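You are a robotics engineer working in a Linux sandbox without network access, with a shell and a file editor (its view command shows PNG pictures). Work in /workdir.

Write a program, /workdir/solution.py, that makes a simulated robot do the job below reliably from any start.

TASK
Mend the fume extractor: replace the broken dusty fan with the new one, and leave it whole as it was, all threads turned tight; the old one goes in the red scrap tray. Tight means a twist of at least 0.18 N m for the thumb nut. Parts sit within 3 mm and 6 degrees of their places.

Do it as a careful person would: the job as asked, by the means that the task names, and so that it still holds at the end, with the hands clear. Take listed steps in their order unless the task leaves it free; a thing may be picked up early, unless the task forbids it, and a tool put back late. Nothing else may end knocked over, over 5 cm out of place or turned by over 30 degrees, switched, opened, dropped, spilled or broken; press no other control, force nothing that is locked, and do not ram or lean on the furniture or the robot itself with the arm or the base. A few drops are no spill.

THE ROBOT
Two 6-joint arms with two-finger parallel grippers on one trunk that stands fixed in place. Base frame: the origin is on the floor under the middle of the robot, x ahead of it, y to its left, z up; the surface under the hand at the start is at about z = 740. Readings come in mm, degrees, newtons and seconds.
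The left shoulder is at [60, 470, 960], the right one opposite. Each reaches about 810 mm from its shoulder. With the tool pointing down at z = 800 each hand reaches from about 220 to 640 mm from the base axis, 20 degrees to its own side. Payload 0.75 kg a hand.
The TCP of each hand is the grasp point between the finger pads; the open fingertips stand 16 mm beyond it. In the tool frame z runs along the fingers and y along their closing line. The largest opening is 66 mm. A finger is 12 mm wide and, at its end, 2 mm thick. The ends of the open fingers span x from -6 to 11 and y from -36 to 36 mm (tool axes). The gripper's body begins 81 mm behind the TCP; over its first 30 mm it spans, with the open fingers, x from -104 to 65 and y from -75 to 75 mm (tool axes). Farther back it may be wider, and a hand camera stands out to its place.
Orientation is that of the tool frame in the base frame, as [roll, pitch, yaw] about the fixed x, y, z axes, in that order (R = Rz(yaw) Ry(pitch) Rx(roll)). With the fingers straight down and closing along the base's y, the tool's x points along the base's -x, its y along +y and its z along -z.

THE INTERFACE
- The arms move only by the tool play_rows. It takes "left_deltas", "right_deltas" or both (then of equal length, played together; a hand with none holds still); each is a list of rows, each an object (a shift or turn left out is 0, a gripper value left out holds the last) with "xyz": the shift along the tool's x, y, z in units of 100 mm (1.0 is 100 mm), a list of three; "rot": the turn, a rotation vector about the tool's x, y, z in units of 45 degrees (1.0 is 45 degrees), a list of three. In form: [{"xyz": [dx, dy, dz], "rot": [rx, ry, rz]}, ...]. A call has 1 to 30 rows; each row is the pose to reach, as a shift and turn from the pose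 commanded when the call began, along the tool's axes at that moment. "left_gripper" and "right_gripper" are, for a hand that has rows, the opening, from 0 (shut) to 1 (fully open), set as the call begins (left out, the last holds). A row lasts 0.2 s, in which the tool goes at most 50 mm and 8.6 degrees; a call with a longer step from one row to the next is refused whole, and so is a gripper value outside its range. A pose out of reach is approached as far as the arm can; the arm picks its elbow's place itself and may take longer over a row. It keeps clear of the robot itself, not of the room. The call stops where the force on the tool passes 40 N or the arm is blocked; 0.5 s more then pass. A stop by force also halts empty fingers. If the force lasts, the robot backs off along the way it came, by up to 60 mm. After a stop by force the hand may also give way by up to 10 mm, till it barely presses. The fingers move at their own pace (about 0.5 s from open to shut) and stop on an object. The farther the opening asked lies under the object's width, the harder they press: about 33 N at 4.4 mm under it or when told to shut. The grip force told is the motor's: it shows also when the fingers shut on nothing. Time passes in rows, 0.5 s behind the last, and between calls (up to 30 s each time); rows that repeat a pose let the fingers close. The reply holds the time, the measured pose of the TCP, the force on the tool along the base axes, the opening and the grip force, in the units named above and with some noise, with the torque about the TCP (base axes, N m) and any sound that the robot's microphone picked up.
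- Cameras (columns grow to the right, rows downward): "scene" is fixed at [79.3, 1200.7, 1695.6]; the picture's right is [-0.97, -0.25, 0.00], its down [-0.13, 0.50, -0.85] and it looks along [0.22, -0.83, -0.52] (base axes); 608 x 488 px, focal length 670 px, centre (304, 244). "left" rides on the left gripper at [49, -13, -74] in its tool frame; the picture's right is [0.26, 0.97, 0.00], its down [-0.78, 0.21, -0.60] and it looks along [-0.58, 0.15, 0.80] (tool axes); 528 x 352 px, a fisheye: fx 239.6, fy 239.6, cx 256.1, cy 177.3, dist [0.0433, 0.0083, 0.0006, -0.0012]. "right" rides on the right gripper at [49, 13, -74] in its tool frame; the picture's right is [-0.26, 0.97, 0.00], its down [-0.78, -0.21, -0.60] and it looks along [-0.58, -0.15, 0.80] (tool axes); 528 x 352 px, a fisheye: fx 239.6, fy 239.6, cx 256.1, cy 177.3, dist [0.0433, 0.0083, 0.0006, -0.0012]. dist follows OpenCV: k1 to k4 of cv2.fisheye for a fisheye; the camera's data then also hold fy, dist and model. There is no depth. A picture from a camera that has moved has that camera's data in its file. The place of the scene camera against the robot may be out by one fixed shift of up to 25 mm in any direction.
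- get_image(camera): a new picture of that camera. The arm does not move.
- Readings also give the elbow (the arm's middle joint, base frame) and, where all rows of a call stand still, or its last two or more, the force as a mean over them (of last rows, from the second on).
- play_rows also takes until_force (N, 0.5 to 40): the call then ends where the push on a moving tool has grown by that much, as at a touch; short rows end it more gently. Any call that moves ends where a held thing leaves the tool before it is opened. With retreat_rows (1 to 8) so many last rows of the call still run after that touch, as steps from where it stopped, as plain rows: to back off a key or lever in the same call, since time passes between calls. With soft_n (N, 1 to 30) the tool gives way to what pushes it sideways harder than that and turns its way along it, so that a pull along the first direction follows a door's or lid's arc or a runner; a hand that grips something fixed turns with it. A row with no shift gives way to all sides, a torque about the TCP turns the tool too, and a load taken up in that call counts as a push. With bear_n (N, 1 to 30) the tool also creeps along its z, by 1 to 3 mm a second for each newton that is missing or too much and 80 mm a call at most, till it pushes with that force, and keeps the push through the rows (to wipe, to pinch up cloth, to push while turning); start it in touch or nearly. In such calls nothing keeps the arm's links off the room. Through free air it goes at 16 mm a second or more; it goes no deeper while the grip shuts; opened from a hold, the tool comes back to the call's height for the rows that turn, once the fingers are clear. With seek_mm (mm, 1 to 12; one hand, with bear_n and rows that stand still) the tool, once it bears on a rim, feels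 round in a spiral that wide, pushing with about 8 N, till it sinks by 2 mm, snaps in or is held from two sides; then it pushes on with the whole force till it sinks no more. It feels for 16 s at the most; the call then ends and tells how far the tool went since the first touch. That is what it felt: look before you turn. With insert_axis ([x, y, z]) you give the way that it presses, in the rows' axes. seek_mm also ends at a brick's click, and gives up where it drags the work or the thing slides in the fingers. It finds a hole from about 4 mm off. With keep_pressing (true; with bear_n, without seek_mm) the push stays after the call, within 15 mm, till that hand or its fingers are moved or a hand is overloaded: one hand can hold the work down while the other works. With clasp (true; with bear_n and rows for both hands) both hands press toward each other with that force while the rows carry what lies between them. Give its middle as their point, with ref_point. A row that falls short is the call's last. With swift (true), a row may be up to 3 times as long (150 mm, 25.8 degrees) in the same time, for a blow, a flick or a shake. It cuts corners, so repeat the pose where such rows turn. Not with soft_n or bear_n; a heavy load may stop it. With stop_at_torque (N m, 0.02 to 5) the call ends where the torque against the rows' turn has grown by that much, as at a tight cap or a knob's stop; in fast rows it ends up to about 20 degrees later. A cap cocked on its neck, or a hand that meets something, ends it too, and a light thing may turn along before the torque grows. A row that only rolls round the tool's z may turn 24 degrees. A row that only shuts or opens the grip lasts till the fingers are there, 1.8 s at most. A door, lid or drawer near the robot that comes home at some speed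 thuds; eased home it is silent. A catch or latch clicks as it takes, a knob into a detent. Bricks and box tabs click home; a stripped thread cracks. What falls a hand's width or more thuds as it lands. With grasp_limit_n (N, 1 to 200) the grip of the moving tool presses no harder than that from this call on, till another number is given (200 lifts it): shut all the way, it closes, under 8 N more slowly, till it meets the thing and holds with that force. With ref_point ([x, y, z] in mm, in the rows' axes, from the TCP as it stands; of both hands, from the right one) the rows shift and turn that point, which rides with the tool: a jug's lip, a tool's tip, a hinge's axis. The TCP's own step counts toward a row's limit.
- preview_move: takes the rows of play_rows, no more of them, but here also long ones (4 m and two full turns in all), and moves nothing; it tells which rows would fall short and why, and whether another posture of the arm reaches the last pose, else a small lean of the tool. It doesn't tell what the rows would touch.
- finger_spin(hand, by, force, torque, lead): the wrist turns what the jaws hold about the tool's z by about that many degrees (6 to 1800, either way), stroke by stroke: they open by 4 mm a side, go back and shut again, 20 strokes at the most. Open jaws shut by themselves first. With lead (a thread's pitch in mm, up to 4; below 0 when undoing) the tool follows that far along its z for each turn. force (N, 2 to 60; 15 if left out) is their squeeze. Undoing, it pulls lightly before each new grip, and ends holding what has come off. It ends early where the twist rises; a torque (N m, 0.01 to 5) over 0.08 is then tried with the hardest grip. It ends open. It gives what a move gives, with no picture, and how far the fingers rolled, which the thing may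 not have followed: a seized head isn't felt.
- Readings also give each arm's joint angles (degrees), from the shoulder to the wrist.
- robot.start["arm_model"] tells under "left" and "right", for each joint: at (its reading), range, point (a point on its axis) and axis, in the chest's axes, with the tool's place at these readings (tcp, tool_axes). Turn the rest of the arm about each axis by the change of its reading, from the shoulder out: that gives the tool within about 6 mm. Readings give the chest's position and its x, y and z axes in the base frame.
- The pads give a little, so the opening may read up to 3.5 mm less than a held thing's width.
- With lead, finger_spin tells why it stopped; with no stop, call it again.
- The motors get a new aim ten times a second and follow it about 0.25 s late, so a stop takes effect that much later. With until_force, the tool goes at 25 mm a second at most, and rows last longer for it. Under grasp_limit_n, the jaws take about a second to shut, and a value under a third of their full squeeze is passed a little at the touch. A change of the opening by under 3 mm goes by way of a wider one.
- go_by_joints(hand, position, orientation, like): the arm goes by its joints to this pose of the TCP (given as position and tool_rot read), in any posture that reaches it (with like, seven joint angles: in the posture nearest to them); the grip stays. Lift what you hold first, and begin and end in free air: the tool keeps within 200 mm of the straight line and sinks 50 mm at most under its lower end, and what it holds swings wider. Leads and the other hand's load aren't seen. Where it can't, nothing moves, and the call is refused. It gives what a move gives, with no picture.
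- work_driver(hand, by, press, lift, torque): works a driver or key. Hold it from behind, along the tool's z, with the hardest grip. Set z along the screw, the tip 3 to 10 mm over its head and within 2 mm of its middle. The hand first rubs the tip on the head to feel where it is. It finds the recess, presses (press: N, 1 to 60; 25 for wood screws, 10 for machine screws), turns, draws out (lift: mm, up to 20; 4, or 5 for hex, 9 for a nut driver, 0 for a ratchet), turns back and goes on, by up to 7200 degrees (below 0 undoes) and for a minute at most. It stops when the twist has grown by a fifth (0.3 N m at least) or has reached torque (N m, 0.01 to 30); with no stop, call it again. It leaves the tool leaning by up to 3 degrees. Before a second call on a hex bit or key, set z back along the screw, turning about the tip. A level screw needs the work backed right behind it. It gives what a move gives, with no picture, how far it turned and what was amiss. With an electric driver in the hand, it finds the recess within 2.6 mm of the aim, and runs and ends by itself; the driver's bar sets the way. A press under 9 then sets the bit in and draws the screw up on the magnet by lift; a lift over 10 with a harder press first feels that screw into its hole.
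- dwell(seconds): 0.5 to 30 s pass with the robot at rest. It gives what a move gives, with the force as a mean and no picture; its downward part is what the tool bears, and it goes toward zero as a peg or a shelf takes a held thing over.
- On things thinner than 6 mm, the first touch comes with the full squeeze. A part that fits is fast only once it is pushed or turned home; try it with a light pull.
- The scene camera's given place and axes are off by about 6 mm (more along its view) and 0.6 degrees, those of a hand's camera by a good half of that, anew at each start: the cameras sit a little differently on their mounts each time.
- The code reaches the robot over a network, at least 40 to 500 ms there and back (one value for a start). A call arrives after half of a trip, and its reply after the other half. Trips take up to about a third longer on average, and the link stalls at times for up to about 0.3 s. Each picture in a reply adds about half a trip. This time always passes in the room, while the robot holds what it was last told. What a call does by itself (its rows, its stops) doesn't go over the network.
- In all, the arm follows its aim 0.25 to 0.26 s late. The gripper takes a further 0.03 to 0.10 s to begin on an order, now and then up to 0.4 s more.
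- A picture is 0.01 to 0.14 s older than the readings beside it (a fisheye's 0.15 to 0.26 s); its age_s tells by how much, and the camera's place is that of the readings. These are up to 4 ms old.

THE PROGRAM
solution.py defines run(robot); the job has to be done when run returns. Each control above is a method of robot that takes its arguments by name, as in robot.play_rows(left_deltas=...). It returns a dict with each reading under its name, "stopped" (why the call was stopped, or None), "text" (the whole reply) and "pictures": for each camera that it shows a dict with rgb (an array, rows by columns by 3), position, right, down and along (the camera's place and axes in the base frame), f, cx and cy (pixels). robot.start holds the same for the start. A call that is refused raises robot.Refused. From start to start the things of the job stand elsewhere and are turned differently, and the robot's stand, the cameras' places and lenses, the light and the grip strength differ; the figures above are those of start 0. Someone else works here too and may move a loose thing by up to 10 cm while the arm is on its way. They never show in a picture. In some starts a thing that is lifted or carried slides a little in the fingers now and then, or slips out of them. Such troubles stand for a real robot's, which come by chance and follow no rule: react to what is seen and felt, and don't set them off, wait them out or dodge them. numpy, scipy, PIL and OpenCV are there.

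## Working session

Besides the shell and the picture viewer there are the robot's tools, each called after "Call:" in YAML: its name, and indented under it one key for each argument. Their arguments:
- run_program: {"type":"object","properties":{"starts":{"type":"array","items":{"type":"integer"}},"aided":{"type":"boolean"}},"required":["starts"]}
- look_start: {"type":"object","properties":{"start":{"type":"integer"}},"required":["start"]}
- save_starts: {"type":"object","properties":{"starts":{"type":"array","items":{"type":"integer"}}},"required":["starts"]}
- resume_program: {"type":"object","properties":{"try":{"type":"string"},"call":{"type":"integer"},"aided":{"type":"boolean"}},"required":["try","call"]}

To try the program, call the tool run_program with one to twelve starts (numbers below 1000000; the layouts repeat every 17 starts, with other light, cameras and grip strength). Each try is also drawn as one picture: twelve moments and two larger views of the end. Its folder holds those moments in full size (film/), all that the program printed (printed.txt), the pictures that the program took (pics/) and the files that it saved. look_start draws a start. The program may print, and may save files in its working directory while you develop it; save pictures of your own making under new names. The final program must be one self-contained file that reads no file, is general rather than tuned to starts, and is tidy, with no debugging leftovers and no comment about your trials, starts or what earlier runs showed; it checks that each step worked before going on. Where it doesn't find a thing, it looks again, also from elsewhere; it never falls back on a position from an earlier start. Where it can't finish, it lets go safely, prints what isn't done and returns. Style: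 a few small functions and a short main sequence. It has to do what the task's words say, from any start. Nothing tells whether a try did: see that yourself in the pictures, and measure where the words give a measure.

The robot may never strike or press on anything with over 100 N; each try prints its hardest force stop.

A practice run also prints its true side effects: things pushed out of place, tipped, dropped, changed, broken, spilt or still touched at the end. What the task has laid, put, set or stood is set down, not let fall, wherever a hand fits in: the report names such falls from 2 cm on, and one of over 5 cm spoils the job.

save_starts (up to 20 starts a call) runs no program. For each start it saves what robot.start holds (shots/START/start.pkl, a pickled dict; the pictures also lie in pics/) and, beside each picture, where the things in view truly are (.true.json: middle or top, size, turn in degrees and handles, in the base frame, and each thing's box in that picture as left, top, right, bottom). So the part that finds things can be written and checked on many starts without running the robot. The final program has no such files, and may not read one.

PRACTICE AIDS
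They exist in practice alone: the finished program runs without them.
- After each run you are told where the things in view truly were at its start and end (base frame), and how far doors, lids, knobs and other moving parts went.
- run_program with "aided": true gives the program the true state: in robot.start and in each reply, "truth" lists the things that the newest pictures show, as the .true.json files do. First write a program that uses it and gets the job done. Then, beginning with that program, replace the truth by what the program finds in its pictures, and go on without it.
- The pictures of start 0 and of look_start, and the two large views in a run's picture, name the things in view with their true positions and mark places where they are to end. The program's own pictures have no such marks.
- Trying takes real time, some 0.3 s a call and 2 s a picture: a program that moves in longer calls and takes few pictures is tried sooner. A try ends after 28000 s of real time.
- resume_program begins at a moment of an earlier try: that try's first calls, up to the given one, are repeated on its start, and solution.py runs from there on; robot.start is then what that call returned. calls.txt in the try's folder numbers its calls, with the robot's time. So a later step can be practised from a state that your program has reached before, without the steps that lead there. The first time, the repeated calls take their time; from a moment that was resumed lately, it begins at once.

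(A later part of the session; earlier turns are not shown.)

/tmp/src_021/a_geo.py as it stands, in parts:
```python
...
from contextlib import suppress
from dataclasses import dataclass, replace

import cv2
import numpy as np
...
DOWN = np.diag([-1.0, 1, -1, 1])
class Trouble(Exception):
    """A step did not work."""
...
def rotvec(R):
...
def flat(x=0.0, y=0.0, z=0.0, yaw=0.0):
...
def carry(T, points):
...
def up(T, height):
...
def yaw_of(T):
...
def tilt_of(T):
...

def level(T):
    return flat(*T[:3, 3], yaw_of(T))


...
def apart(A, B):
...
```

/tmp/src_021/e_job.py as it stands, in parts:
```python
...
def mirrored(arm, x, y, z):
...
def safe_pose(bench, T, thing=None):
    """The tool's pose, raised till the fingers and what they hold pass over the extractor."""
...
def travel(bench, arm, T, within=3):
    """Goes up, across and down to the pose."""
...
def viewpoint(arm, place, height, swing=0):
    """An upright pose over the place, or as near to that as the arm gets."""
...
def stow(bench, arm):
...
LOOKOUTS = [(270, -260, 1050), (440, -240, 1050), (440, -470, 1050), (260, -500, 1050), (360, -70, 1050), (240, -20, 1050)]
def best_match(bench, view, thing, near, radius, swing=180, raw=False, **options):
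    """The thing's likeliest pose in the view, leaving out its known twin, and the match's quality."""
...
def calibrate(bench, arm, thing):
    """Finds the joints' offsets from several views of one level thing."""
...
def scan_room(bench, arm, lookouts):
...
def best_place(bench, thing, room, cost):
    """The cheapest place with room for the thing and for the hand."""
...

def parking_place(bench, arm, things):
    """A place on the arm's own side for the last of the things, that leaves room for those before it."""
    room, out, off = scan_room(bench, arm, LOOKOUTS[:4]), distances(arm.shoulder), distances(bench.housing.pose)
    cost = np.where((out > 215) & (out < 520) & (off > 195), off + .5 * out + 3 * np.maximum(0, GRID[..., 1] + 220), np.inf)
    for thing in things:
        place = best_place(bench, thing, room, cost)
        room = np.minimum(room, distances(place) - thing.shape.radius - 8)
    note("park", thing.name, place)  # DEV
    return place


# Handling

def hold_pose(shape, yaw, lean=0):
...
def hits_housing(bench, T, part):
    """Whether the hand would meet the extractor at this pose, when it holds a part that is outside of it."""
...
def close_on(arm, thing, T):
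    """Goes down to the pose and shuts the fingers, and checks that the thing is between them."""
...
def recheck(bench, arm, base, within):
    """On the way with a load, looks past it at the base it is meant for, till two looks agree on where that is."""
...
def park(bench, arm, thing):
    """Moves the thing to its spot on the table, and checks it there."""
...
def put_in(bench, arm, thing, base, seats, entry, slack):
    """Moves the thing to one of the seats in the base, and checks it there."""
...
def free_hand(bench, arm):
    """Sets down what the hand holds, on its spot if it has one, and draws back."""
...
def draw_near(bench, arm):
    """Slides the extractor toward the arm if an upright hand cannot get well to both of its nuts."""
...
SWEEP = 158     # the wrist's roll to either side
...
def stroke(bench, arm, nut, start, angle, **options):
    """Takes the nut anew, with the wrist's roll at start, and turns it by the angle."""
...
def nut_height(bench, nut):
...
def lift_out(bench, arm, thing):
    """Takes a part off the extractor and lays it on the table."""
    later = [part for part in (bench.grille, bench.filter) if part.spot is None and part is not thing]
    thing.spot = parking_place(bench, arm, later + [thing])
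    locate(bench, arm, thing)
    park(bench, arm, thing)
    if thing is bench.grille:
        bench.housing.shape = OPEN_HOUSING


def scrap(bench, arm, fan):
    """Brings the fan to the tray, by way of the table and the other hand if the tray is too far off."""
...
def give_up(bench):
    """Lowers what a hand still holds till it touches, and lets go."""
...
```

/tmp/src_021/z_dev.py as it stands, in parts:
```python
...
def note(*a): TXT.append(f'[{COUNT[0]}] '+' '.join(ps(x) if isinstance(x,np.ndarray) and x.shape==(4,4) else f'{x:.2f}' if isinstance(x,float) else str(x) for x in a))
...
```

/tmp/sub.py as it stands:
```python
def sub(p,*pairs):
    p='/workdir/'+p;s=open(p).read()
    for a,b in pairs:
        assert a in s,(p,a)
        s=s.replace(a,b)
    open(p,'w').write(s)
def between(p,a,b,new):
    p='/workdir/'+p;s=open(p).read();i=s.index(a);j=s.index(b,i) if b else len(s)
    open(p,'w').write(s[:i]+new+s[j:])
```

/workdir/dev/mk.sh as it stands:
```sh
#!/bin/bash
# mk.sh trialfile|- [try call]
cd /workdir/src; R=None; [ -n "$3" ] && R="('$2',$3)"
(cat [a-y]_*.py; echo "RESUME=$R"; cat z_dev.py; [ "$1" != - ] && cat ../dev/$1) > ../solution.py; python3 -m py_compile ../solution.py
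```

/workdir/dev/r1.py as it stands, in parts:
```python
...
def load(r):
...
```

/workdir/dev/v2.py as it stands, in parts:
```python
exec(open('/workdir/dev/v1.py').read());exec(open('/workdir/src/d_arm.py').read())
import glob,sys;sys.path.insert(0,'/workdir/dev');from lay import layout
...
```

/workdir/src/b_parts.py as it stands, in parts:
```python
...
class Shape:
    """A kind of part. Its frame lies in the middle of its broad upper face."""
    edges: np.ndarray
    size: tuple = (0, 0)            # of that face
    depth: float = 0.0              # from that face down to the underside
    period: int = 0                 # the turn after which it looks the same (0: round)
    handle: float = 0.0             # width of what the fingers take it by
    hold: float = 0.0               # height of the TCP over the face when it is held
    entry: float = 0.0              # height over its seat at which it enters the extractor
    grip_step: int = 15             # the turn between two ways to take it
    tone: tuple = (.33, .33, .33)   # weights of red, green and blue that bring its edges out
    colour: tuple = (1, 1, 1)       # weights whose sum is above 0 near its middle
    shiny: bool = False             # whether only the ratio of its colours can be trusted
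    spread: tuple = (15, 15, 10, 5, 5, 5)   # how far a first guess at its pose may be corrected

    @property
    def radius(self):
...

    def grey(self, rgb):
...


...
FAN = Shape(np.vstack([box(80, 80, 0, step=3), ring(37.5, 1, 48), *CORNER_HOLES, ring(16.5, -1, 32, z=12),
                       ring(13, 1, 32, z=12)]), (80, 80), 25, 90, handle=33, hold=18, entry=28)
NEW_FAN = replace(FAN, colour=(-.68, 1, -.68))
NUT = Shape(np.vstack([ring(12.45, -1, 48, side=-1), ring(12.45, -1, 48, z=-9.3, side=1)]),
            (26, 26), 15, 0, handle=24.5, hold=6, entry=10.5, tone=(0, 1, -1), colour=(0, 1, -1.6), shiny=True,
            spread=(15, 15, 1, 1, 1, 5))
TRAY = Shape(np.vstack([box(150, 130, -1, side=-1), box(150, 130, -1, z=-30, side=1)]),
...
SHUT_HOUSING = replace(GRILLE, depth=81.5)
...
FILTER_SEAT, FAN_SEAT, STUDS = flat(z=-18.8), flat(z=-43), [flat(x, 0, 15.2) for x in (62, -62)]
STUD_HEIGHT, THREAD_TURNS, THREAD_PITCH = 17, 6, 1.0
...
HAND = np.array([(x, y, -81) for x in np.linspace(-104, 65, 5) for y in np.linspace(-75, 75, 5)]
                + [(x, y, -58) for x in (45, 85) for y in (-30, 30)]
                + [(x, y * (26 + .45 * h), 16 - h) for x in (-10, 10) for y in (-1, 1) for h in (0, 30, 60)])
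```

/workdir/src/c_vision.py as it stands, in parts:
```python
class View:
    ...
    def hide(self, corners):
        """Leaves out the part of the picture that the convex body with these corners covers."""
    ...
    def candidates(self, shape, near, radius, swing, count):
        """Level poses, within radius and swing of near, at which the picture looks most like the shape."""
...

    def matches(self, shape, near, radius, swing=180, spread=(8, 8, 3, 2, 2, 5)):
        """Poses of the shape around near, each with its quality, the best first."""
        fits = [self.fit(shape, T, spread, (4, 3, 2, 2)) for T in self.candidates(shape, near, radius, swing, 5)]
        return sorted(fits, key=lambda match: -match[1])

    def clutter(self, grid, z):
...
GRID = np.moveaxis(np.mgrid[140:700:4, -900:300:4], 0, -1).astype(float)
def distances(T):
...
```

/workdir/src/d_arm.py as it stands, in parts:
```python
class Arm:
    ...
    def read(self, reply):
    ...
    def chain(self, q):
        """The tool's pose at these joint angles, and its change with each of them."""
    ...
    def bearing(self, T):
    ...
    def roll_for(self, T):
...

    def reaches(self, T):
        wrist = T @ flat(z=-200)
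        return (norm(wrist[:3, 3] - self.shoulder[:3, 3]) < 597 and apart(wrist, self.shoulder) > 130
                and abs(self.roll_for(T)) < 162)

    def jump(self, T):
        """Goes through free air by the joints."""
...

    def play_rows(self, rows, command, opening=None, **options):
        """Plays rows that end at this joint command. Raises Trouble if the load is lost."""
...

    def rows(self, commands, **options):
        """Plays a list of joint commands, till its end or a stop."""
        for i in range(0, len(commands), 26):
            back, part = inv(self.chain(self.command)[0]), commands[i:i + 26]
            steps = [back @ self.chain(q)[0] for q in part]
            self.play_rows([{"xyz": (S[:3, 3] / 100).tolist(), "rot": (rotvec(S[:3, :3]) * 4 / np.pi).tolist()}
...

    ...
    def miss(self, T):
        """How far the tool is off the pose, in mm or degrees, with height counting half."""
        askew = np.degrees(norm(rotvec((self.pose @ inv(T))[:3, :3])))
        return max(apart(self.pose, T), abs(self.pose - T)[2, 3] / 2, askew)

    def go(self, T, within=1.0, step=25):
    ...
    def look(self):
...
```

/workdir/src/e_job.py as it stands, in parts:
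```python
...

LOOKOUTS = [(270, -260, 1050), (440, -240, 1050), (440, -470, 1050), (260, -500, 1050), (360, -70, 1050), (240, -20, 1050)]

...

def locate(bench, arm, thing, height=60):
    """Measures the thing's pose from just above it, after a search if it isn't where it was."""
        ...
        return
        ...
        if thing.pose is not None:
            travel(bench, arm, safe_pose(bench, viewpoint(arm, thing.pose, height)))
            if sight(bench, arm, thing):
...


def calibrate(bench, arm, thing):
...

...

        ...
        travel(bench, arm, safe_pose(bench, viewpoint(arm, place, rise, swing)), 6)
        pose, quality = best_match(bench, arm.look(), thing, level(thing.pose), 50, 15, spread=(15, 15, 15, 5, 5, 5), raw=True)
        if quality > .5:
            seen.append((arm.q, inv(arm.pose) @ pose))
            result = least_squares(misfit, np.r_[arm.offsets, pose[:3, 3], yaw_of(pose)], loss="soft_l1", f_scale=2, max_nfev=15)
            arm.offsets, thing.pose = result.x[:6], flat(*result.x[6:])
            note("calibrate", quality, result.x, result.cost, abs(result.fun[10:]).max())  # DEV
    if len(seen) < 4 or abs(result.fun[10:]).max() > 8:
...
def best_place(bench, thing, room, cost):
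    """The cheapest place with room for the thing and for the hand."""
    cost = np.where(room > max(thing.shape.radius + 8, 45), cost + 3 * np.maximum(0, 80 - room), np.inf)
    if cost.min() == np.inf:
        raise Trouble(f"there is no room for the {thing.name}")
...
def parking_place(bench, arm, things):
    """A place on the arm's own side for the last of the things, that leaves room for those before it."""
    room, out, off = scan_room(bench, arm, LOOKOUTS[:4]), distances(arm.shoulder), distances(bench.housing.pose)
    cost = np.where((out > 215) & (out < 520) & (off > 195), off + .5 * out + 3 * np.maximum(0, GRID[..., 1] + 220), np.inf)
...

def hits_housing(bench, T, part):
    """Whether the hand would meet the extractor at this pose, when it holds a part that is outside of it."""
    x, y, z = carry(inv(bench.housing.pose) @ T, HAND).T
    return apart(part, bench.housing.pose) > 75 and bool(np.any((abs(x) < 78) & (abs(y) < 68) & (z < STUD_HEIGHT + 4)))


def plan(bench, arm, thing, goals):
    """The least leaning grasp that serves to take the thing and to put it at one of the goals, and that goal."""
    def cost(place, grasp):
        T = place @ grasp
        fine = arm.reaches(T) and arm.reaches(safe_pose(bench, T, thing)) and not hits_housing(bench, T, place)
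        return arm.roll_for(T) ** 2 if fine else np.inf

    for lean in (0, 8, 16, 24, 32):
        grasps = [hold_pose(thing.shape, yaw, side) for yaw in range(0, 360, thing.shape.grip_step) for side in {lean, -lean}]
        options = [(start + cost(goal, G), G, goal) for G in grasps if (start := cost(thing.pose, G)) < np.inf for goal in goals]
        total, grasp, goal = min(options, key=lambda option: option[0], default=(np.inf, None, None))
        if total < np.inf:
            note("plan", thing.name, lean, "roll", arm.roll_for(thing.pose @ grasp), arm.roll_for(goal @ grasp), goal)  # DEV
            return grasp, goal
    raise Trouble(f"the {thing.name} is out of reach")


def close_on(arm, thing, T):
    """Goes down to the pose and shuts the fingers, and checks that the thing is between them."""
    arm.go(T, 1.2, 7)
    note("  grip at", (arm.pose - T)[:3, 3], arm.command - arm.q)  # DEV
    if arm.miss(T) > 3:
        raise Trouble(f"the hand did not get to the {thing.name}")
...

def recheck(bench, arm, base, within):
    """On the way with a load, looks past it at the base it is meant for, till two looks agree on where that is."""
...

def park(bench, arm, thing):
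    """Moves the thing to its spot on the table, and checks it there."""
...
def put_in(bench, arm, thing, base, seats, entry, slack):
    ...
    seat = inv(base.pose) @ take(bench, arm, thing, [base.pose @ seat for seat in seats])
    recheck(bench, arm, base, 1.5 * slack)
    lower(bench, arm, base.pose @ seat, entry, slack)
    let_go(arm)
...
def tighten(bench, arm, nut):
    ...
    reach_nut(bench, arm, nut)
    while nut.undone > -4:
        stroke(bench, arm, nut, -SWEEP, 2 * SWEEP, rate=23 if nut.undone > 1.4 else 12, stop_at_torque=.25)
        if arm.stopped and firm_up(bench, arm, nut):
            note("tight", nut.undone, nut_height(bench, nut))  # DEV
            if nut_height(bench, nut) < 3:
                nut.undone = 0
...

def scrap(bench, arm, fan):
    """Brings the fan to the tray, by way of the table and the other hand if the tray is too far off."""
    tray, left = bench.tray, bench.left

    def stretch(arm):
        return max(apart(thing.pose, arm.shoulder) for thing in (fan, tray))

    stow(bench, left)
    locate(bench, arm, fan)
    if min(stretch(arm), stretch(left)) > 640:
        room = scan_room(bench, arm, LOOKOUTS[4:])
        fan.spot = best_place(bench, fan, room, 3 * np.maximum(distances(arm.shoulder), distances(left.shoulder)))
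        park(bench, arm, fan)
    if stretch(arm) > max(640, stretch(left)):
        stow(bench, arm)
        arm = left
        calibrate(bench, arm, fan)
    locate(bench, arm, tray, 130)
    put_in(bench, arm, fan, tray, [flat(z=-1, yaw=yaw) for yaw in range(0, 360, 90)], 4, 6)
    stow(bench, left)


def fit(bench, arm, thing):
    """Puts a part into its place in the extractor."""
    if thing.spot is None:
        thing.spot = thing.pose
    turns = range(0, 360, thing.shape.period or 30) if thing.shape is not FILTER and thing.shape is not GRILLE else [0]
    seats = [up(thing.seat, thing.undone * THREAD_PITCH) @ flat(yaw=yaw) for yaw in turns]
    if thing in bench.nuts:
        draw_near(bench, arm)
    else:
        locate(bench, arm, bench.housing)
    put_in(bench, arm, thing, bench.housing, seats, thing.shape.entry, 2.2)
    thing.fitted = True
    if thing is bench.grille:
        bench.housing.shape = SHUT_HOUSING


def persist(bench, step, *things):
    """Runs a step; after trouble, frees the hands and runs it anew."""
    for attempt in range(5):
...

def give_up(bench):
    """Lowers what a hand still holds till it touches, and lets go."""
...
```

```bash
cd /workdir; cat > /tmp/e.py <<'E'
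exec(open('/tmp/sub.py').read())
sub('src/b_parts.py',('colour=(0, 1, -1.6), shiny=True,\n            spread=(15, 15, 1, 1, 1, 5))','colour=(.5, .5, -1.7),\n            shiny=True, spread=(15, 15, 1, 1, 1, 5))'))
sub('src/c_vision.py',
('''    def matches(self, shape, near, radius, swing=180, spread=(8, 8, 3, 2, 2, 5)):
        """Poses of the shape around near, each with its quality, the best first."""
        fits = [self.fit(shape, T, spread, (4, 3, 2, 2)) for T in self.candidates(shape, near, radius, swing, 5)]
        return sorted(fits, key=lambda match: -match[1])
''','''    def matches(self, shape, near, radius, swing, spread):
        """Poses of the shape around near, each with its quality."""
        return [self.fit(shape, T, spread, (4, 3, 2, 2)) for T in self.candidates(shape, near, radius, swing, 6)]
'''))
sub('src/d_arm.py',
('''    def reaches(self, T):
        wrist = T @ flat(z=-200)
        return (norm(wrist[:3, 3] - self.shoulder[:3, 3]) < 597 and''','''    def reaches(self, T, stretch=597):
        wrist = T @ flat(z=-200)
        return (norm(wrist[:3, 3] - self.shoulder[:3, 3]) < stretch and'''),
('''        for i in range(0, len(commands), 26):
            back, part = inv(self.chain(self.command)[0]), commands[i:i + 26]
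''','''        path = []
        for a, b in zip([self.command, *commands], commands):
            S = inv(self.chain(a)[0]) @ self.chain(b)[0]
            path += list(np.linspace(a, b, int(max(norm(S[:3, 3]) / 45, angle_of(S) / 8)) + 2)[1:])
        for i in range(0, len(path), 26):
            back, part = inv(self.chain(self.command)[0]), path[i:i + 26]
'''),
('''        askew = np.degrees(norm(rotvec((self.pose @ inv(T))[:3, :3])))
        return max(apart(self.pose, T), abs(self.pose - T)[2, 3] / 2, askew)
''','''        return max(apart(self.pose, T), abs(self.pose - T)[2, 3] / 2, angle_of(self.pose @ inv(T)))
'''),
('''    def play_rows(self, rows,''','''    def reset(self):
        """Forgets what was learnt of the joints' play, which a blocked move spoils."""
        self.play = np.array(self.PLAY)
        self.jump(self.pose)

    def play_rows(self, rows,'''))
sub('src/a_geo.py',('''def level(T):''','''def angle_of(T):
    return np.degrees(norm(rotvec(T[:3, :3])))


def level(T):'''))
between('src/e_job.py','LOOKOUTS = [','def locate(','''LOOKOUTS = [(270, -260, 1050), (440, -240, 1050), (440, -470, 1050), (260, -500, 1050), (350, -660, 1050),
            (360, -70, 1050), (240, -20, 1050)]


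def sightings(bench, view, thing, places, swing=180, spread=None):
    """The poses at which the view shows the thing, the clearest first, around the places (pose, radius)."""
    twins = [t.pose for t in (bench.old_fan, bench.new_fan, *bench.nuts)
             if t is not thing and t.pose is not None and t.shape.size == thing.shape.size]
    matches = [match for place in places for match in view.matches(thing.shape, *place, swing, spread or thing.shape.spread)]
    note("  see", thing.name, *[f"{T[:3, 3]} {yaw_of(T):.0f} {tilt_of(T):.0f} {q:.2f};" for T, q in sorted(matches, key=lambda m: -m[1])[:2]])  # DEV
    return [pose for pose, quality in sorted(matches, key=lambda match: -match[1])
            if quality > .45 and all(norm((pose - twin)[:3, 3]) > 20 for twin in twins)]


def adopt(thing, poses):
    """Takes the first of the poses for the thing's. Tells whether there was one."""
    if poses:
        thing.pose = level(poses[0]) if tilt_of(poses[0]) < 4 else poses[0]
    return bool(poses)


def sight(bench, arm, thing, radius=15):
    """Looks for the thing near its last place, from where the hand is. Tells whether it was there."""
    view = arm.look()
    if arm.load:
        (w, h), depth = np.array(arm.load.shape.size) / 2, arm.load.shape.depth
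        view.hide(carry(arm.pose @ inv(arm.load.grasp), [(x, y, z) for x in (-w, w) for y in (-h, h) for z in (0, -depth)]))
    return adopt(thing, sightings(bench, view, thing, [(thing.pose, radius)], radius * .8, (8, 8, 3, 2, 2, 5)))


def confirm(bench, arm, thing, pose):
    travel(bench, arm, safe_pose(bench, viewpoint(arm, pose, 110)), 6)
    note("confirm", thing.name, pose)  # DEV
    return adopt(thing, sightings(bench, arm.look(), thing, [(pose, 50)]))


def search(bench, arm, thing):
    """Looks for the thing around its last place and then over the whole table, and checks each find from close by."""
    last, housing = thing.pose, bench.housing.pose
    lookouts, aloft, earlier = [mirrored(arm, *place) for place in LOOKOUTS], [], []
    if last is not None:
        lookouts = [viewpoint(arm, flat(*last[:2, 3], bench.table), 250), *sorted(lookouts, key=lambda T: apart(T, last))]
        if thing.seat is not None and apart(last, housing) < 200:
            aloft = [(flat(*housing[:2, 3], z, yaw_of(last)), 80)
                     for z in ((housing @ thing.seat)[2, 3], housing[2, 3] + thing.shape.depth)]
    for lookout in lookouts:
        travel(bench, arm, lookout, 6)
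        below = flat(*(lookout @ flat(-70))[:2, 3], bench.table + thing.shape.depth, 0 if last is None else yaw_of(last))
        poses = sightings(bench, arm.look(), thing, [(below, 330), *aloft])
        # The nuts printed on the leaflet seem to lie elsewhere from each lookout.
        sure = [T for T in poses if thing.shape is not NUT or any(norm((T - other)[:3, 3]) < 10 for other in earlier)]
        if sure and confirm(bench, arm, thing, sure[0]):
            return
        earlier += poses
    raise Trouble(f"the {thing.name} was not found")


''')
sub('src/e_job.py',
('''        pose, quality = best_match(bench, arm.look(), thing, level(thing.pose), 50, 15, spread=(15, 15, 15, 5, 5, 5), raw=True)
        if quality > .5:
''','''        for pose in sightings(bench, arm.look(), thing, [(level(thing.pose), 50)], 15)[:1]:
'''),
('note("calibrate", quality, result.x','note("calibrate", result.x'),
('def locate(bench, arm, thing, height=60):','def locate(bench, arm, thing):'),
('viewpoint(arm, thing.pose, height)','viewpoint(arm, thing.pose, 60)'),
('''    cost = np.where(room > max(thing.shape.radius + 8, 45), cost + 3 * np.maximum(0, 80 - room), np.inf)
''','''    need = max(thing.shape.radius, 45)
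    cost = np.where(room > need, cost + 4 * np.maximum(0, need + 30 - room), np.inf)
'''),
('LOOKOUTS[:4])','LOOKOUTS[:5])'))
between('src/e_job.py','def hits_housing(','def close_on(','''def hits_housing(bench, T, part):
    """Whether the hand would meet the extractor or its studs at this pose, when it holds a part there."""
    T = inv(bench.housing.pose) @ T
    if apart(part, bench.housing.pose) < 75:
        x, _, z = carry(inv(T), [(*stud[:2, 3], STUD_HEIGHT) for stud in STUDS]).T
        return np.any((abs(x) < 26) & (z < -15) | (z < -58))
    x, y, z = carry(T, HAND).T
    return np.any((abs(x) < 78) & (abs(y) < 68) & (z < STUD_HEIGHT + 4))


def plan(bench, arm, thing, goals):
    """The least leaning grasp that serves to take the thing and to put it at one of the goals, and that goal."""
    def cost(place, grasp):
        T = place @ grasp
        fine = all(arm.reaches(pose, stretch) for pose in (T, safe_pose(bench, T, thing)))
        return arm.roll_for(T) ** 2 if fine and not hits_housing(bench, T, place) else np.inf

    for stretch, lean in product((597, 606), (0, 8, 16, 24, 32)):
        grasps = [hold_pose(thing.shape, yaw, side) for yaw in range(0, 360, thing.shape.grip_step) for side in {lean, -lean}]
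        options = [(start + cost(goal, G), G, goal) for G in grasps if (start := cost(thing.pose, G)) < np.inf for goal in goals]
        total, grasp, goal = min(options, key=lambda option: option[0], default=(np.inf, None, None))
        if total < np.inf:
            note("plan", thing.name, stretch, lean, "roll", arm.roll_for(thing.pose @ grasp), arm.roll_for(goal @ grasp), goal)  # DEV
            return grasp, goal
    raise Trouble(f"the {thing.name} is out of reach")


''')
sub('src/a_geo.py',('from dataclasses import dataclass, replace\n','from dataclasses import dataclass, replace\nfrom itertools import product\n'))
between('src/e_job.py','def recheck(','def park(','''def recheck(bench, arm, base):
    """On the way with a load, looks past it at the base that it is meant for. Tells whether two looks show it moved."""
    first, height = base.pose, safe_pose(bench, up(arm.pose, -300), arm.load)[2, 3]
    heading = np.degrees(np.arctan2(*(first - arm.pose)[1::-1, 3])) if apart(arm.pose, first) > 100 else arm.bearing(first)
    for rise in (10, 60, 110):
        known = base.pose
        spot = flat(*known[:2, 3], height + rise, heading) @ flat(-arm.load.shape.radius - 90)
        poses = [spot @ flat(yaw=side) @ DOWN for side in (90, -90)]
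        travel(bench, arm, min(poses, key=lambda T: abs(arm.roll_for(T))), 6)
        if (sight(bench, arm, base) or sight(bench, arm, base, 120)) and apart(base.pose, known) < 14:
            if apart(base.pose, first) > 14:
                return True
            break
    base.pose = first
    return False


''')
sub('src/e_job.py',
('''    recheck(bench, arm, base, 1.5 * slack)
''','''    if recheck(bench, arm, base) and thing.spot is not None:
        raise Trouble(f"the {base.name} was moved")
'''),
('''    while nut.undone > -4:
        stroke(bench, arm, nut, -SWEEP''','''    for _ in range(2 * THREAD_TURNS):
        stroke(bench, arm, nut, -SWEEP'''),
('if nut_height(bench, nut) < 3:','if nut_height(bench, nut) < 4 and nut.undone < 1.5:'))
between('src/e_job.py','def scrap(','def give_up(','''def scrap(bench, arm, fan):
    """Brings the fan to the tray, by way of the table if neither hand reaches both the extractor and the tray."""
    tray, left = bench.tray, bench.left

    def stretch(arm):
        return max(apart(thing.pose, arm.shoulder) for thing in (fan, tray))

    stow(bench, left)
    locate(bench, arm, fan)
    if min(stretch(arm), stretch(left)) > (640 if apart(fan.pose, bench.housing.pose) < 75 else 690):
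        out = distances(arm.shoulder)
        onward = np.minimum(*(np.maximum(distances(a.shoulder), apart(tray.pose, a.shoulder)) for a in (arm, left)))
        cost = np.where((out > 215) & (out < 630), 3 * np.maximum(out + 30, onward), np.inf)
        fan.spot = best_place(bench, fan, scan_room(bench, arm, LOOKOUTS[:2] + LOOKOUTS[5:]), cost)
        note("relay", fan.spot)  # DEV
        park(bench, arm, fan)
    if stretch(arm) > max(610, stretch(left) + 20):
        stow(bench, arm)
        arm = left
        calibrate(bench, arm, fan)
    search(bench, arm, tray)
    put_in(bench, arm, fan, tray, [flat(z=-1, yaw=yaw) for yaw in range(0, 360, 90)], 4, 6)
    stow(bench, left)


def fit(bench, arm, thing):
    """Puts a part into its place in the extractor."""
    if thing.spot is None:
        thing.spot = thing.pose
    if thing is bench.grille and apart(thing.pose, bench.housing.pose) < 130:
        park(bench, arm, thing)     # It would hide the extractor.
    if thing in bench.nuts:
        draw_near(bench, arm)
    else:
        locate(bench, arm, bench.housing)
    seats = [up(thing.seat, thing.undone * THREAD_PITCH) @ flat(yaw=yaw) for yaw in range(0, 360, thing.shape.seat_step)]
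    put_in(bench, arm, thing, bench.housing, seats, thing.shape.entry, 2.2)
    thing.fitted = True
    if thing is bench.grille:
        bench.housing.shape = SHUT_HOUSING


def persist(bench, step, *things):
    """Runs a step; after trouble, frees the hands and runs it anew."""
    for attempt in range(6):
        try:
            for arm in (bench.right, bench.left) if attempt else ():
                arm.reset()
                free_hand(bench, arm)
            return step(bench, bench.right, *things)
        except bench.failures as trouble:
            note("TROUBLE", trouble)  # DEV
            last = trouble
    raise last


''')
sub('src/b_parts.py',
('''    tone: tuple = (.33''','''    seat_step: int = 360            # the turn between two ways to put it in
    tone: tuple = (.33'''),
('handle=33, hold=18, entry=28)','handle=33, hold=18, entry=28, seat_step=90)'),
('hold=6, entry=10.5, tone','hold=6, entry=10.5, seat_step=30, tone'))
E
python3 /tmp/e.py; dev/mk.sh -; grep -n "best_match" src/*; python3 dev/r1.py 021_start15:134:4 021_start15:327:4 021_start16:122:4 021_start16:267:4 020_start2:283:4 021_start11:274:4
```

```text
(no output)
```

View /tmp/a.png

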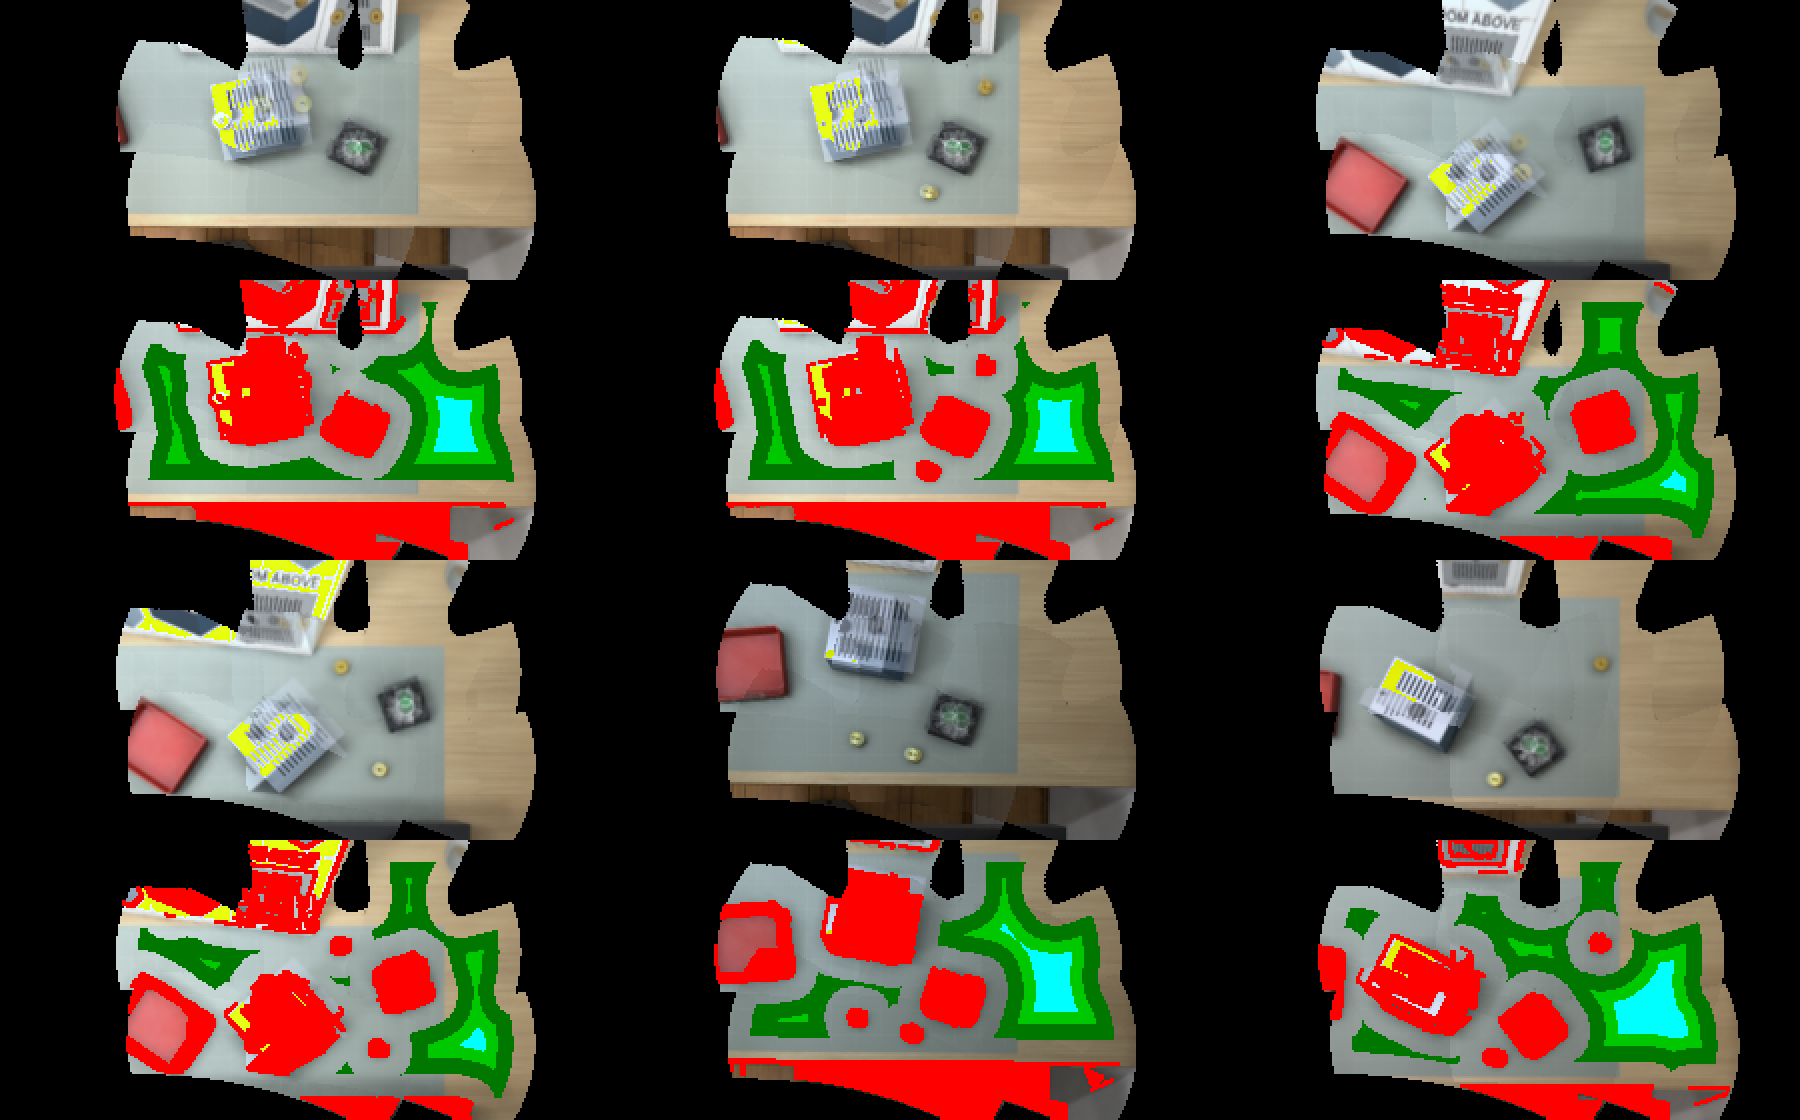

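```bash
cd /workdir; cat > /tmp/e.py <<'E'
exec(open('/tmp/sub.py').read())
between('src/e_job.py','def parking_place(','# Handling','''def parking_place(bench, arm, thing):
    """A place on the arm's own side for the thing, that leaves room for the larger parts still to come."""
    room, out, off = scan_room(bench, arm, LOOKOUTS[:5]), distances(arm.shoulder), distances(bench.housing.pose)
    cost = np.where((out > 215) & (out < 520) & (off > 195), off + .5 * out + 3 * np.maximum(0, GRID[..., 1] + 220), np.inf)
    for part in (bench.grille, bench.filter):
        if part.fitted and part.shape.radius > thing.shape.radius:
            room = np.minimum(room, distances(best_place(bench, part, room, cost)) - part.shape.radius - 15)
    return best_place(bench, thing, room, cost)


''')
sub('src/e_job.py',('''    later = [part for part in (bench.grille, bench.filter) if part.spot is None and part is not thing]
    thing.spot = parking_place(bench, arm, later + [thing])
''','''    thing.spot = parking_place(bench, arm, thing)
    note("park", thing.name, thing.spot)  # DEV
'''))
E
python3 /tmp/e.py; dev/mk.sh -
cat > dev/sum.sh <<'E'
#!/bin/bash
# troubles, stuck lowerings and plans of a run
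for d in /workdir/runs/$1*; do echo "== $(basename $d) $(cat $d/printed.txt | head -c 100)"; awk '/STEP/{s=$0} /TROUBLE|relay|stopped in row/ && !/torque grew/ {print substr($0,1,130)} /plan/ && !/ 597 0 / {print substr($0,1,60)} /lowered/{split($0,a,"[][]"); split(a[4],b," "); if (b[3]>5) n++} /  go 5/{g++} END{print "   stuck",n+0,"unsettled",g+0}' $d/log.txt | head -${2:-14}; done
E
```

```text
(no output)
```

Call:
run_program:
  starts: [6,9,13,15,16]
  aided: true

```text
start 6: the program ran to its end; ended at 434 s after 226 calls; force stops 5, the hardest at 59 N; side effects: none; picture: runs/022_start6/film.png
truly, at the start (base frame, mm): extractor housing middle [297.0, -221.0, 789.0], turned -96.0 degrees; new fan middle [259.0, -406.0, 758.0], turned -165.0 degrees; carbon filter middle [297.0, -221.0, 805.0], turned -96.0 degrees; extractor grille middle [297.0, -221.0, 828.0], turned -96.0 degrees; thumb nut middle [303.0, -159.0, 829.0], turned -96.0 degrees; thumb nut middle [291.0, -282.0, 829.0], turned -96.0 degrees; scrap top [326.0, 75.0, 744.0], turned -71.0 degrees; red scrap tray middle [326.0, 75.0, 755.0], turned -71.0 degrees; leaflet middle [600.0, -263.0, 873.0], turned -85.0 degrees
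truly, at the end (base frame, mm): extractor housing middle [528.0, -537.0, 789.0], turned -140.0 degrees; new fan middle [262.0, -413.0, 758.0], turned -172.0 degrees; carbon filter middle [528.0, -537.0, 805.0], turned -140.0 degrees; extractor grille middle [528.0, -537.0, 828.0], turned -140.0 degrees; thumb nut middle [551.0, -545.0, 832.0], turned -145.0 degrees; thumb nut middle [480.0, -576.0, 829.0], turned -159.0 degrees; scrap top [326.0, 75.0, 744.0], turned -71.0 degrees; safety goggles middle [730.0, -617.0, 777.0], turned -105.0 degrees; yellow plug middle [384.0, 460.0, 746.0], turned -90.0 degrees; green plug middle [384.0, 346.0, 746.0], turned -90.0 degrees; leaflet middle [628.0, -259.0, 873.0], turned -78.0 degrees
Stopped: the right hand was stopped: stopped in row 4 (right hand): the force on the tool passed its limit at 52 N (the readings are from after the stop); the commanded pose is now the measured one. Not done: lift out thumb nut, unscrew thumb nut, lift out thumb nut, lift out grille, lift out filter, scrap old fan, fit new fan, fit filter, fit grille, fit thumb nut, tighten thumb nut, fit thumb nut, tighten thumb nut, put back, stow.

start 9: the program ran to its end; ended at 522 s after 285 calls; force stops 6, the hardest at 42 N; side effects: none; picture: runs/022_start9/film.png
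truly, at the start (base frame, mm): extractor housing middle [391.0, -60.0, 789.0], turned -75.0 degrees; new fan middle [522.0, -307.0, 758.0], turned -161.0 degrees; carbon filter middle [391.0, -60.0, 805.0], turned -75.0 degrees; extractor grille middle [391.0, -60.0, 828.0], turned -75.0 degrees; thumb nut middle [375.0, 0.0, 829.0], turned -75.0 degrees; thumb nut middle [407.0, -119.0, 829.0], turned -75.0 degrees; scrap top [395.0, 143.0, 744.0], turned -66.0 degrees; red scrap tray middle [395.0, 143.0, 755.0], turned -66.0 degrees; leaflet middle [716.0, -21.0, 873.0], turned -94.0 degrees
truly, at the end (base frame, mm): extractor housing middle [391.0, -60.0, 789.0], turned -75.0 degrees; new fan middle [522.0, -307.0, 758.0], turned -161.0 degrees; carbon filter middle [391.0, -60.0, 805.0], turned -75.0 degrees; extractor grille middle [391.0, -60.0, 828.0], turned -75.0 degrees; thumb nut middle [375.0, 0.0, 829.0], turned -75.0 degrees; thumb nut middle [407.0, -119.0, 829.0], turned -75.0 degrees; scrap top [395.0, 143.0, 744.0], turned -66.0 degrees; yellow plug middle [434.0, 560.0, 746.0], turned -90.0 degrees; red scrap tray middle [395.0, 143.0, 755.0], turned -66.0 degrees
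Stopped: the right hand was stopped: stopped in row 8 (right hand): the force on the tool passed its limit at 42 N (the readings are from after the stop); the commanded pose is now the measured one. Not done: survey, unscrew thumb nut, lift out thumb nut, unscrew thumb nut, lift out thumb nut, lift out grille, lift out filter, scrap old fan, fit new fan, fit filter, fit grille, fit thumb nut, tighten thumb nut, fit thumb nut, tighten thumb nut, put back, stow.

start 13: the program ran to its end; ended at 1186 s after 777 calls; force stops 0; side effects: none; picture: runs/022_start13/film.png
truly, at the start (base frame, mm): extractor housing middle [365.0, -137.0, 789.0], turned -68.0 degrees; new fan middle [488.0, -400.0, 758.0], turned -41.0 degrees; carbon filter middle [365.0, -137.0, 805.0], turned -68.0 degrees; extractor grille middle [365.0, -137.0, 828.0], turned -68.0 degrees; thumb nut middle [341.0, -79.0, 829.0], turned -68.0 degrees; thumb nut middle [388.0, -194.0, 829.0], turned -68.0 degrees; scrap top [456.0, 78.0, 744.0], turned -120.0 degrees; red scrap tray middle [456.0, 78.0, 755.0], turned -120.0 degrees; green plug middle [484.0, 396.0, 746.0], turned -90.0 degrees
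truly, at the end (base frame, mm): extractor housing middle [362.0, -139.0, 789.0], turned -68.0 degrees; new fan middle [362.0, -139.0, 772.0], turned 22.0 degrees; carbon filter middle [362.0, -138.0, 805.0], turned -68.0 degrees; extractor grille middle [362.0, -139.0, 828.0], turned -68.0 degrees; thumb nut middle [339.0, -81.0, 829.0], turned -95.0 degrees; thumb nut middle [385.0, -196.0, 829.0], turned -104.0 degrees; broken dusty fan middle [458.0, 78.0, 762.0], turned -30.0 degrees; scrap top [456.0, 78.0, 744.0], turned -120.0 degrees; yellow plug middle [484.0, 510.0, 746.0], turned -90.0 degrees
The extractor is mended.

start 15: the program ran to its end; ended at 1361 s after 817 calls; force stops 0; side effects: none; picture: runs/022_start15/film.png
truly, at the start (base frame, mm): extractor housing middle [457.0, -225.0, 789.0], turned -79.0 degrees; new fan middle [406.0, -412.0, 758.0], turned -25.0 degrees; carbon filter middle [457.0, -225.0, 805.0], turned -79.0 degrees; extractor grille middle [457.0, -225.0, 828.0], turned -79.0 degrees; thumb nut middle [445.0, -164.0, 829.0], turned -79.0 degrees; thumb nut middle [468.0, -286.0, 829.0], turned -79.0 degrees; scrap top [455.0, 125.0, 744.0], turned -73.0 degrees; red scrap tray middle [455.0, 125.0, 755.0], turned -73.0 degrees; leaflet middle [690.0, -277.0, 873.0], turned -90.0 degrees
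truly, at the end (base frame, mm): extractor housing middle [451.0, -226.0, 789.0], turned -79.0 degrees; carbon filter middle [451.0, -226.0, 805.0], turned -79.0 degrees; extractor grille middle [452.0, -226.0, 828.0], turned -79.0 degrees; thumb nut middle [439.0, -165.0, 829.0], turned -102.0 degrees; broken dusty fan middle [457.0, 126.0, 762.0], turned -73.0 degrees; scrap top [455.0, 125.0, 744.0], turned -73.0 degrees; yellow plug middle [484.0, 460.0, 746.0], turned -90.0 degrees; green plug middle [484.0, 346.0, 746.0], turned -90.0 degrees
The extractor is mended.

start 16: the program ran to its end; ended at 1075 s after 697 calls; force stops 5, the hardest at 42 N; side effects: none; picture: runs/022_start16/film.png
truly, at the start (base frame, mm): extractor housing middle [320.0, -270.0, 789.0], turned -48.0 degrees; new fan middle [400.0, -507.0, 758.0], turned -71.0 degrees; carbon filter middle [320.0, -270.0, 805.0], turned -48.0 degrees; extractor grille middle [320.0, -270.0, 828.0], turned -48.0 degrees; thumb nut middle [278.0, -224.0, 829.0], turned -48.0 degrees; thumb nut middle [361.0, -316.0, 829.0], turned -48.0 degrees; scrap top [318.0, -29.0, 744.0], turned 57.0 degrees; red scrap tray middle [318.0, -29.0, 755.0], turned 57.0 degrees; leaflet middle [623.0, -130.0, 873.0], turned -97.0 degrees; green plug middle [334.0, 296.0, 746.0], turned -90.0 degrees
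truly, at the end (base frame, mm): extractor housing middle [319.0, -268.0, 789.0], turned -47.0 degrees; new fan middle [320.0, -268.0, 772.0], turned -47.0 degrees; carbon filter middle [320.0, -269.0, 805.0], turned -47.0 degrees; extractor grille middle [320.0, -268.0, 828.0], turned -47.0 degrees; thumb nut middle [478.0, -387.0, 747.0], turned -92.0 degrees; thumb nut middle [362.0, -313.0, 829.0], turned 94.0 degrees; broken dusty fan middle [318.0, -29.0, 762.0], turned -33.0 degrees; scrap top [318.0, -29.0, 744.0], turned 57.0 degrees; red scrap tray middle [318.0, -29.0, 755.0], turned 57.0 degrees; leaflet middle [623.0, -130.0, 873.0], turned -97.0 degrees; yellow plug middle [334.0, 410.0, 746.0], turned -90.0 degrees; green plug middle [334.0, 296.0, 746.0], turned -90.0 degrees; wiring chart middle [644.0, 590.0, 906.0], turned -90.0 degrees
Stopped: the right hand was stopped: stopped in row 2 (right hand): the force on the tool passed its limit at 42 N (the readings are from after the stop); the commanded pose is now the measured one. Not done: fit thumb nut, tighten thumb nut, fit thumb nut, tighten thumb nut, put back, stow.
```

```bash
cd /workdir; dev/sum.sh 022
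```

```text
== 022_start13 The extractor is mended.
[360] relay [320.   100.   764.06] yaw 0.0 tilt 0.0
[361] plan old fan 597 16 roll -23.71 -10.48 [320.   100.   
   stuck 0 unsettled 2
== 022_start15 The extractor is mended.
[382] relay [340.   -20.   766.03] yaw 0.0 tilt 0.0
   stuck 3 unsettled 4
== 022_start16 Stopped: the right hand was stopped: stopped in row 2 (right hand): the force on the tool passed its
[136]   >> play_rows ['heard: thud', 'stopped in row 6 (right hand): the held thing left the tool; the commanded pose is now the m
[137] TROUBLE the thumb nut slipped out of the fingers
[199]   >> play_rows ['stops so far: 1, the hardest at 40 N', 'stopped in row 1 (right hand): the force on the tool passed its lim
[200] TROUBLE the fingers missed the thumb nut
[581] TROUBLE the thumb nut does not sit in its place
[600]   >> play_rows ['stops so far: 1, the hardest at 40 N', 'stopped in row 7 (right hand): the held thing left the tool; the co
[601] TROUBLE the thumb nut slipped out of the fingers
[636]   >> play_rows ['stops so far: 2, the hardest at 41 N', 'stopped in row 2 (right hand): the force on the tool passed its lim
[637] TROUBLE the right hand was stopped: stopped in row 2 (right hand): the force on the tool passed its limit at 41 N (the readi
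[655]   >> play_rows ['stops so far: 3, the hardest at 41 N', 'stopped in row 2 (right hand): the force on the tool passed its lim
[656] TROUBLE the right hand was stopped: stopped in row 2 (right hand): the force on the tool passed its limit at 41 N (the readi
[675]   >> play_rows ['stops so far: 4, the hardest at 41 N', 'stopped in row 1 (right hand): the force on the tool passed its lim
[676] TROUBLE the fingers missed the thumb nut
[693]   >> play_rows ['stops so far: 5, the hardest at 42 N', 'stopped in row 2 (right hand): the force on the tool passed its lim
== 022_start6 Stopped: the right hand was stopped: stopped in row 4 (right hand): the force on the tool passed its
[150]   >> play_rows ['stopped in row 8 (right hand): the held thing left the tool; the commanded pose is now the measured one']
[151] TROUBLE the thumb nut slipped out of the fingers
[208]   >> play_rows ['stops so far: 1, the hardest at 40 N', 'stopped in row 7 (right hand): the force on the tool passed its lim
[209] TROUBLE the right hand was stopped: stopped in row 7 (right hand): the force on the tool passed its limit at 40 N (the readi
[211]   >> play_rows ['stops so far: 2, the hardest at 59 N', 'stopped in row 4 (right hand): the force on the tool passed its lim
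[212] TROUBLE the right hand was stopped: stopped in row 4 (right hand): the force on the tool passed its limit at 59 N (the readi
[214]   >> play_rows ['stops so far: 3, the hardest at 59 N', 'stopped in row 4 (right hand): the force on the tool passed its lim
[215] TROUBLE the right hand was stopped: stopped in row 4 (right hand): the force on the tool passed its limit at 57 N (the readi
[217]   >> play_rows ['stops so far: 4, the hardest at 59 N', 'stopped in row 4 (right hand): the force on the tool passed its lim
[218] TROUBLE the right hand was stopped: stopped in row 4 (right hand): the force on the tool passed its limit at 55 N (the readi
[220]   >> play_rows ['stops so far: 5, the hardest at 59 N', 'stopped in row 4 (right hand): the force on the tool passed its lim
[221] TROUBLE the right hand was stopped: stopped in row 4 (right hand): the force on the tool passed its limit at 52 N (the readi
[223]   >> play_rows ['stops so far: 5, the hardest at 59 N', "stopped in row 2 (right hand): the force on the tool changed by as 
   stuck 0 unsettled 0
== 022_start9 Stopped: the right hand was stopped: stopped in row 8 (right hand): the force on the tool passed its
[42]   >> play_rows ['stops so far: 1, the hardest at 40 N', 'stopped in row 8 (right hand): the force on the tool passed its limi
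[43] TROUBLE the right hand was stopped: stopped in row 8 (right hand): the force on the tool passed its limit at 40 N (the readin
[90]   >> play_rows ['stops so far: 2, the hardest at 42 N', 'stopped in row 8 (right hand): the force on the tool passed its limi
[91] TROUBLE the right hand was stopped: stopped in row 8 (right hand): the force on the tool passed its limit at 42 N (the readin
[138]   >> play_rows ['stops so far: 3, the hardest at 42 N', 'stopped in row 8 (right hand): the force on the tool passed its lim
[139] TROUBLE the right hand was stopped: stopped in row 8 (right hand): the force on the tool passed its limit at 41 N (the readi
[186]   >> play_rows ['stops so far: 4, the hardest at 42 N', 'stopped in row 8 (right hand): the force on the tool passed its lim
[187] TROUBLE the right hand was stopped: stopped in row 8 (right hand): the force on the tool passed its limit at 42 N (the readi
[234]   >> play_rows ['stops so far: 5, the hardest at 42 N', 'stopped in row 8 (right hand): the force on the tool passed its lim
[235] TROUBLE the right hand was stopped: stopped in row 8 (right hand): the force on the tool passed its limit at 40 N (the readi
[282]   >> play_rows ['stops so far: 6, the hardest at 42 N', 'stopped in row 8 (right hand): the force on the tool passed its lim
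[283] TROUBLE the right hand was stopped: stopped in row 8 (right hand): the force on the tool passed its limit at 42 N (the readi
   stuck 0 unsettled 0
```

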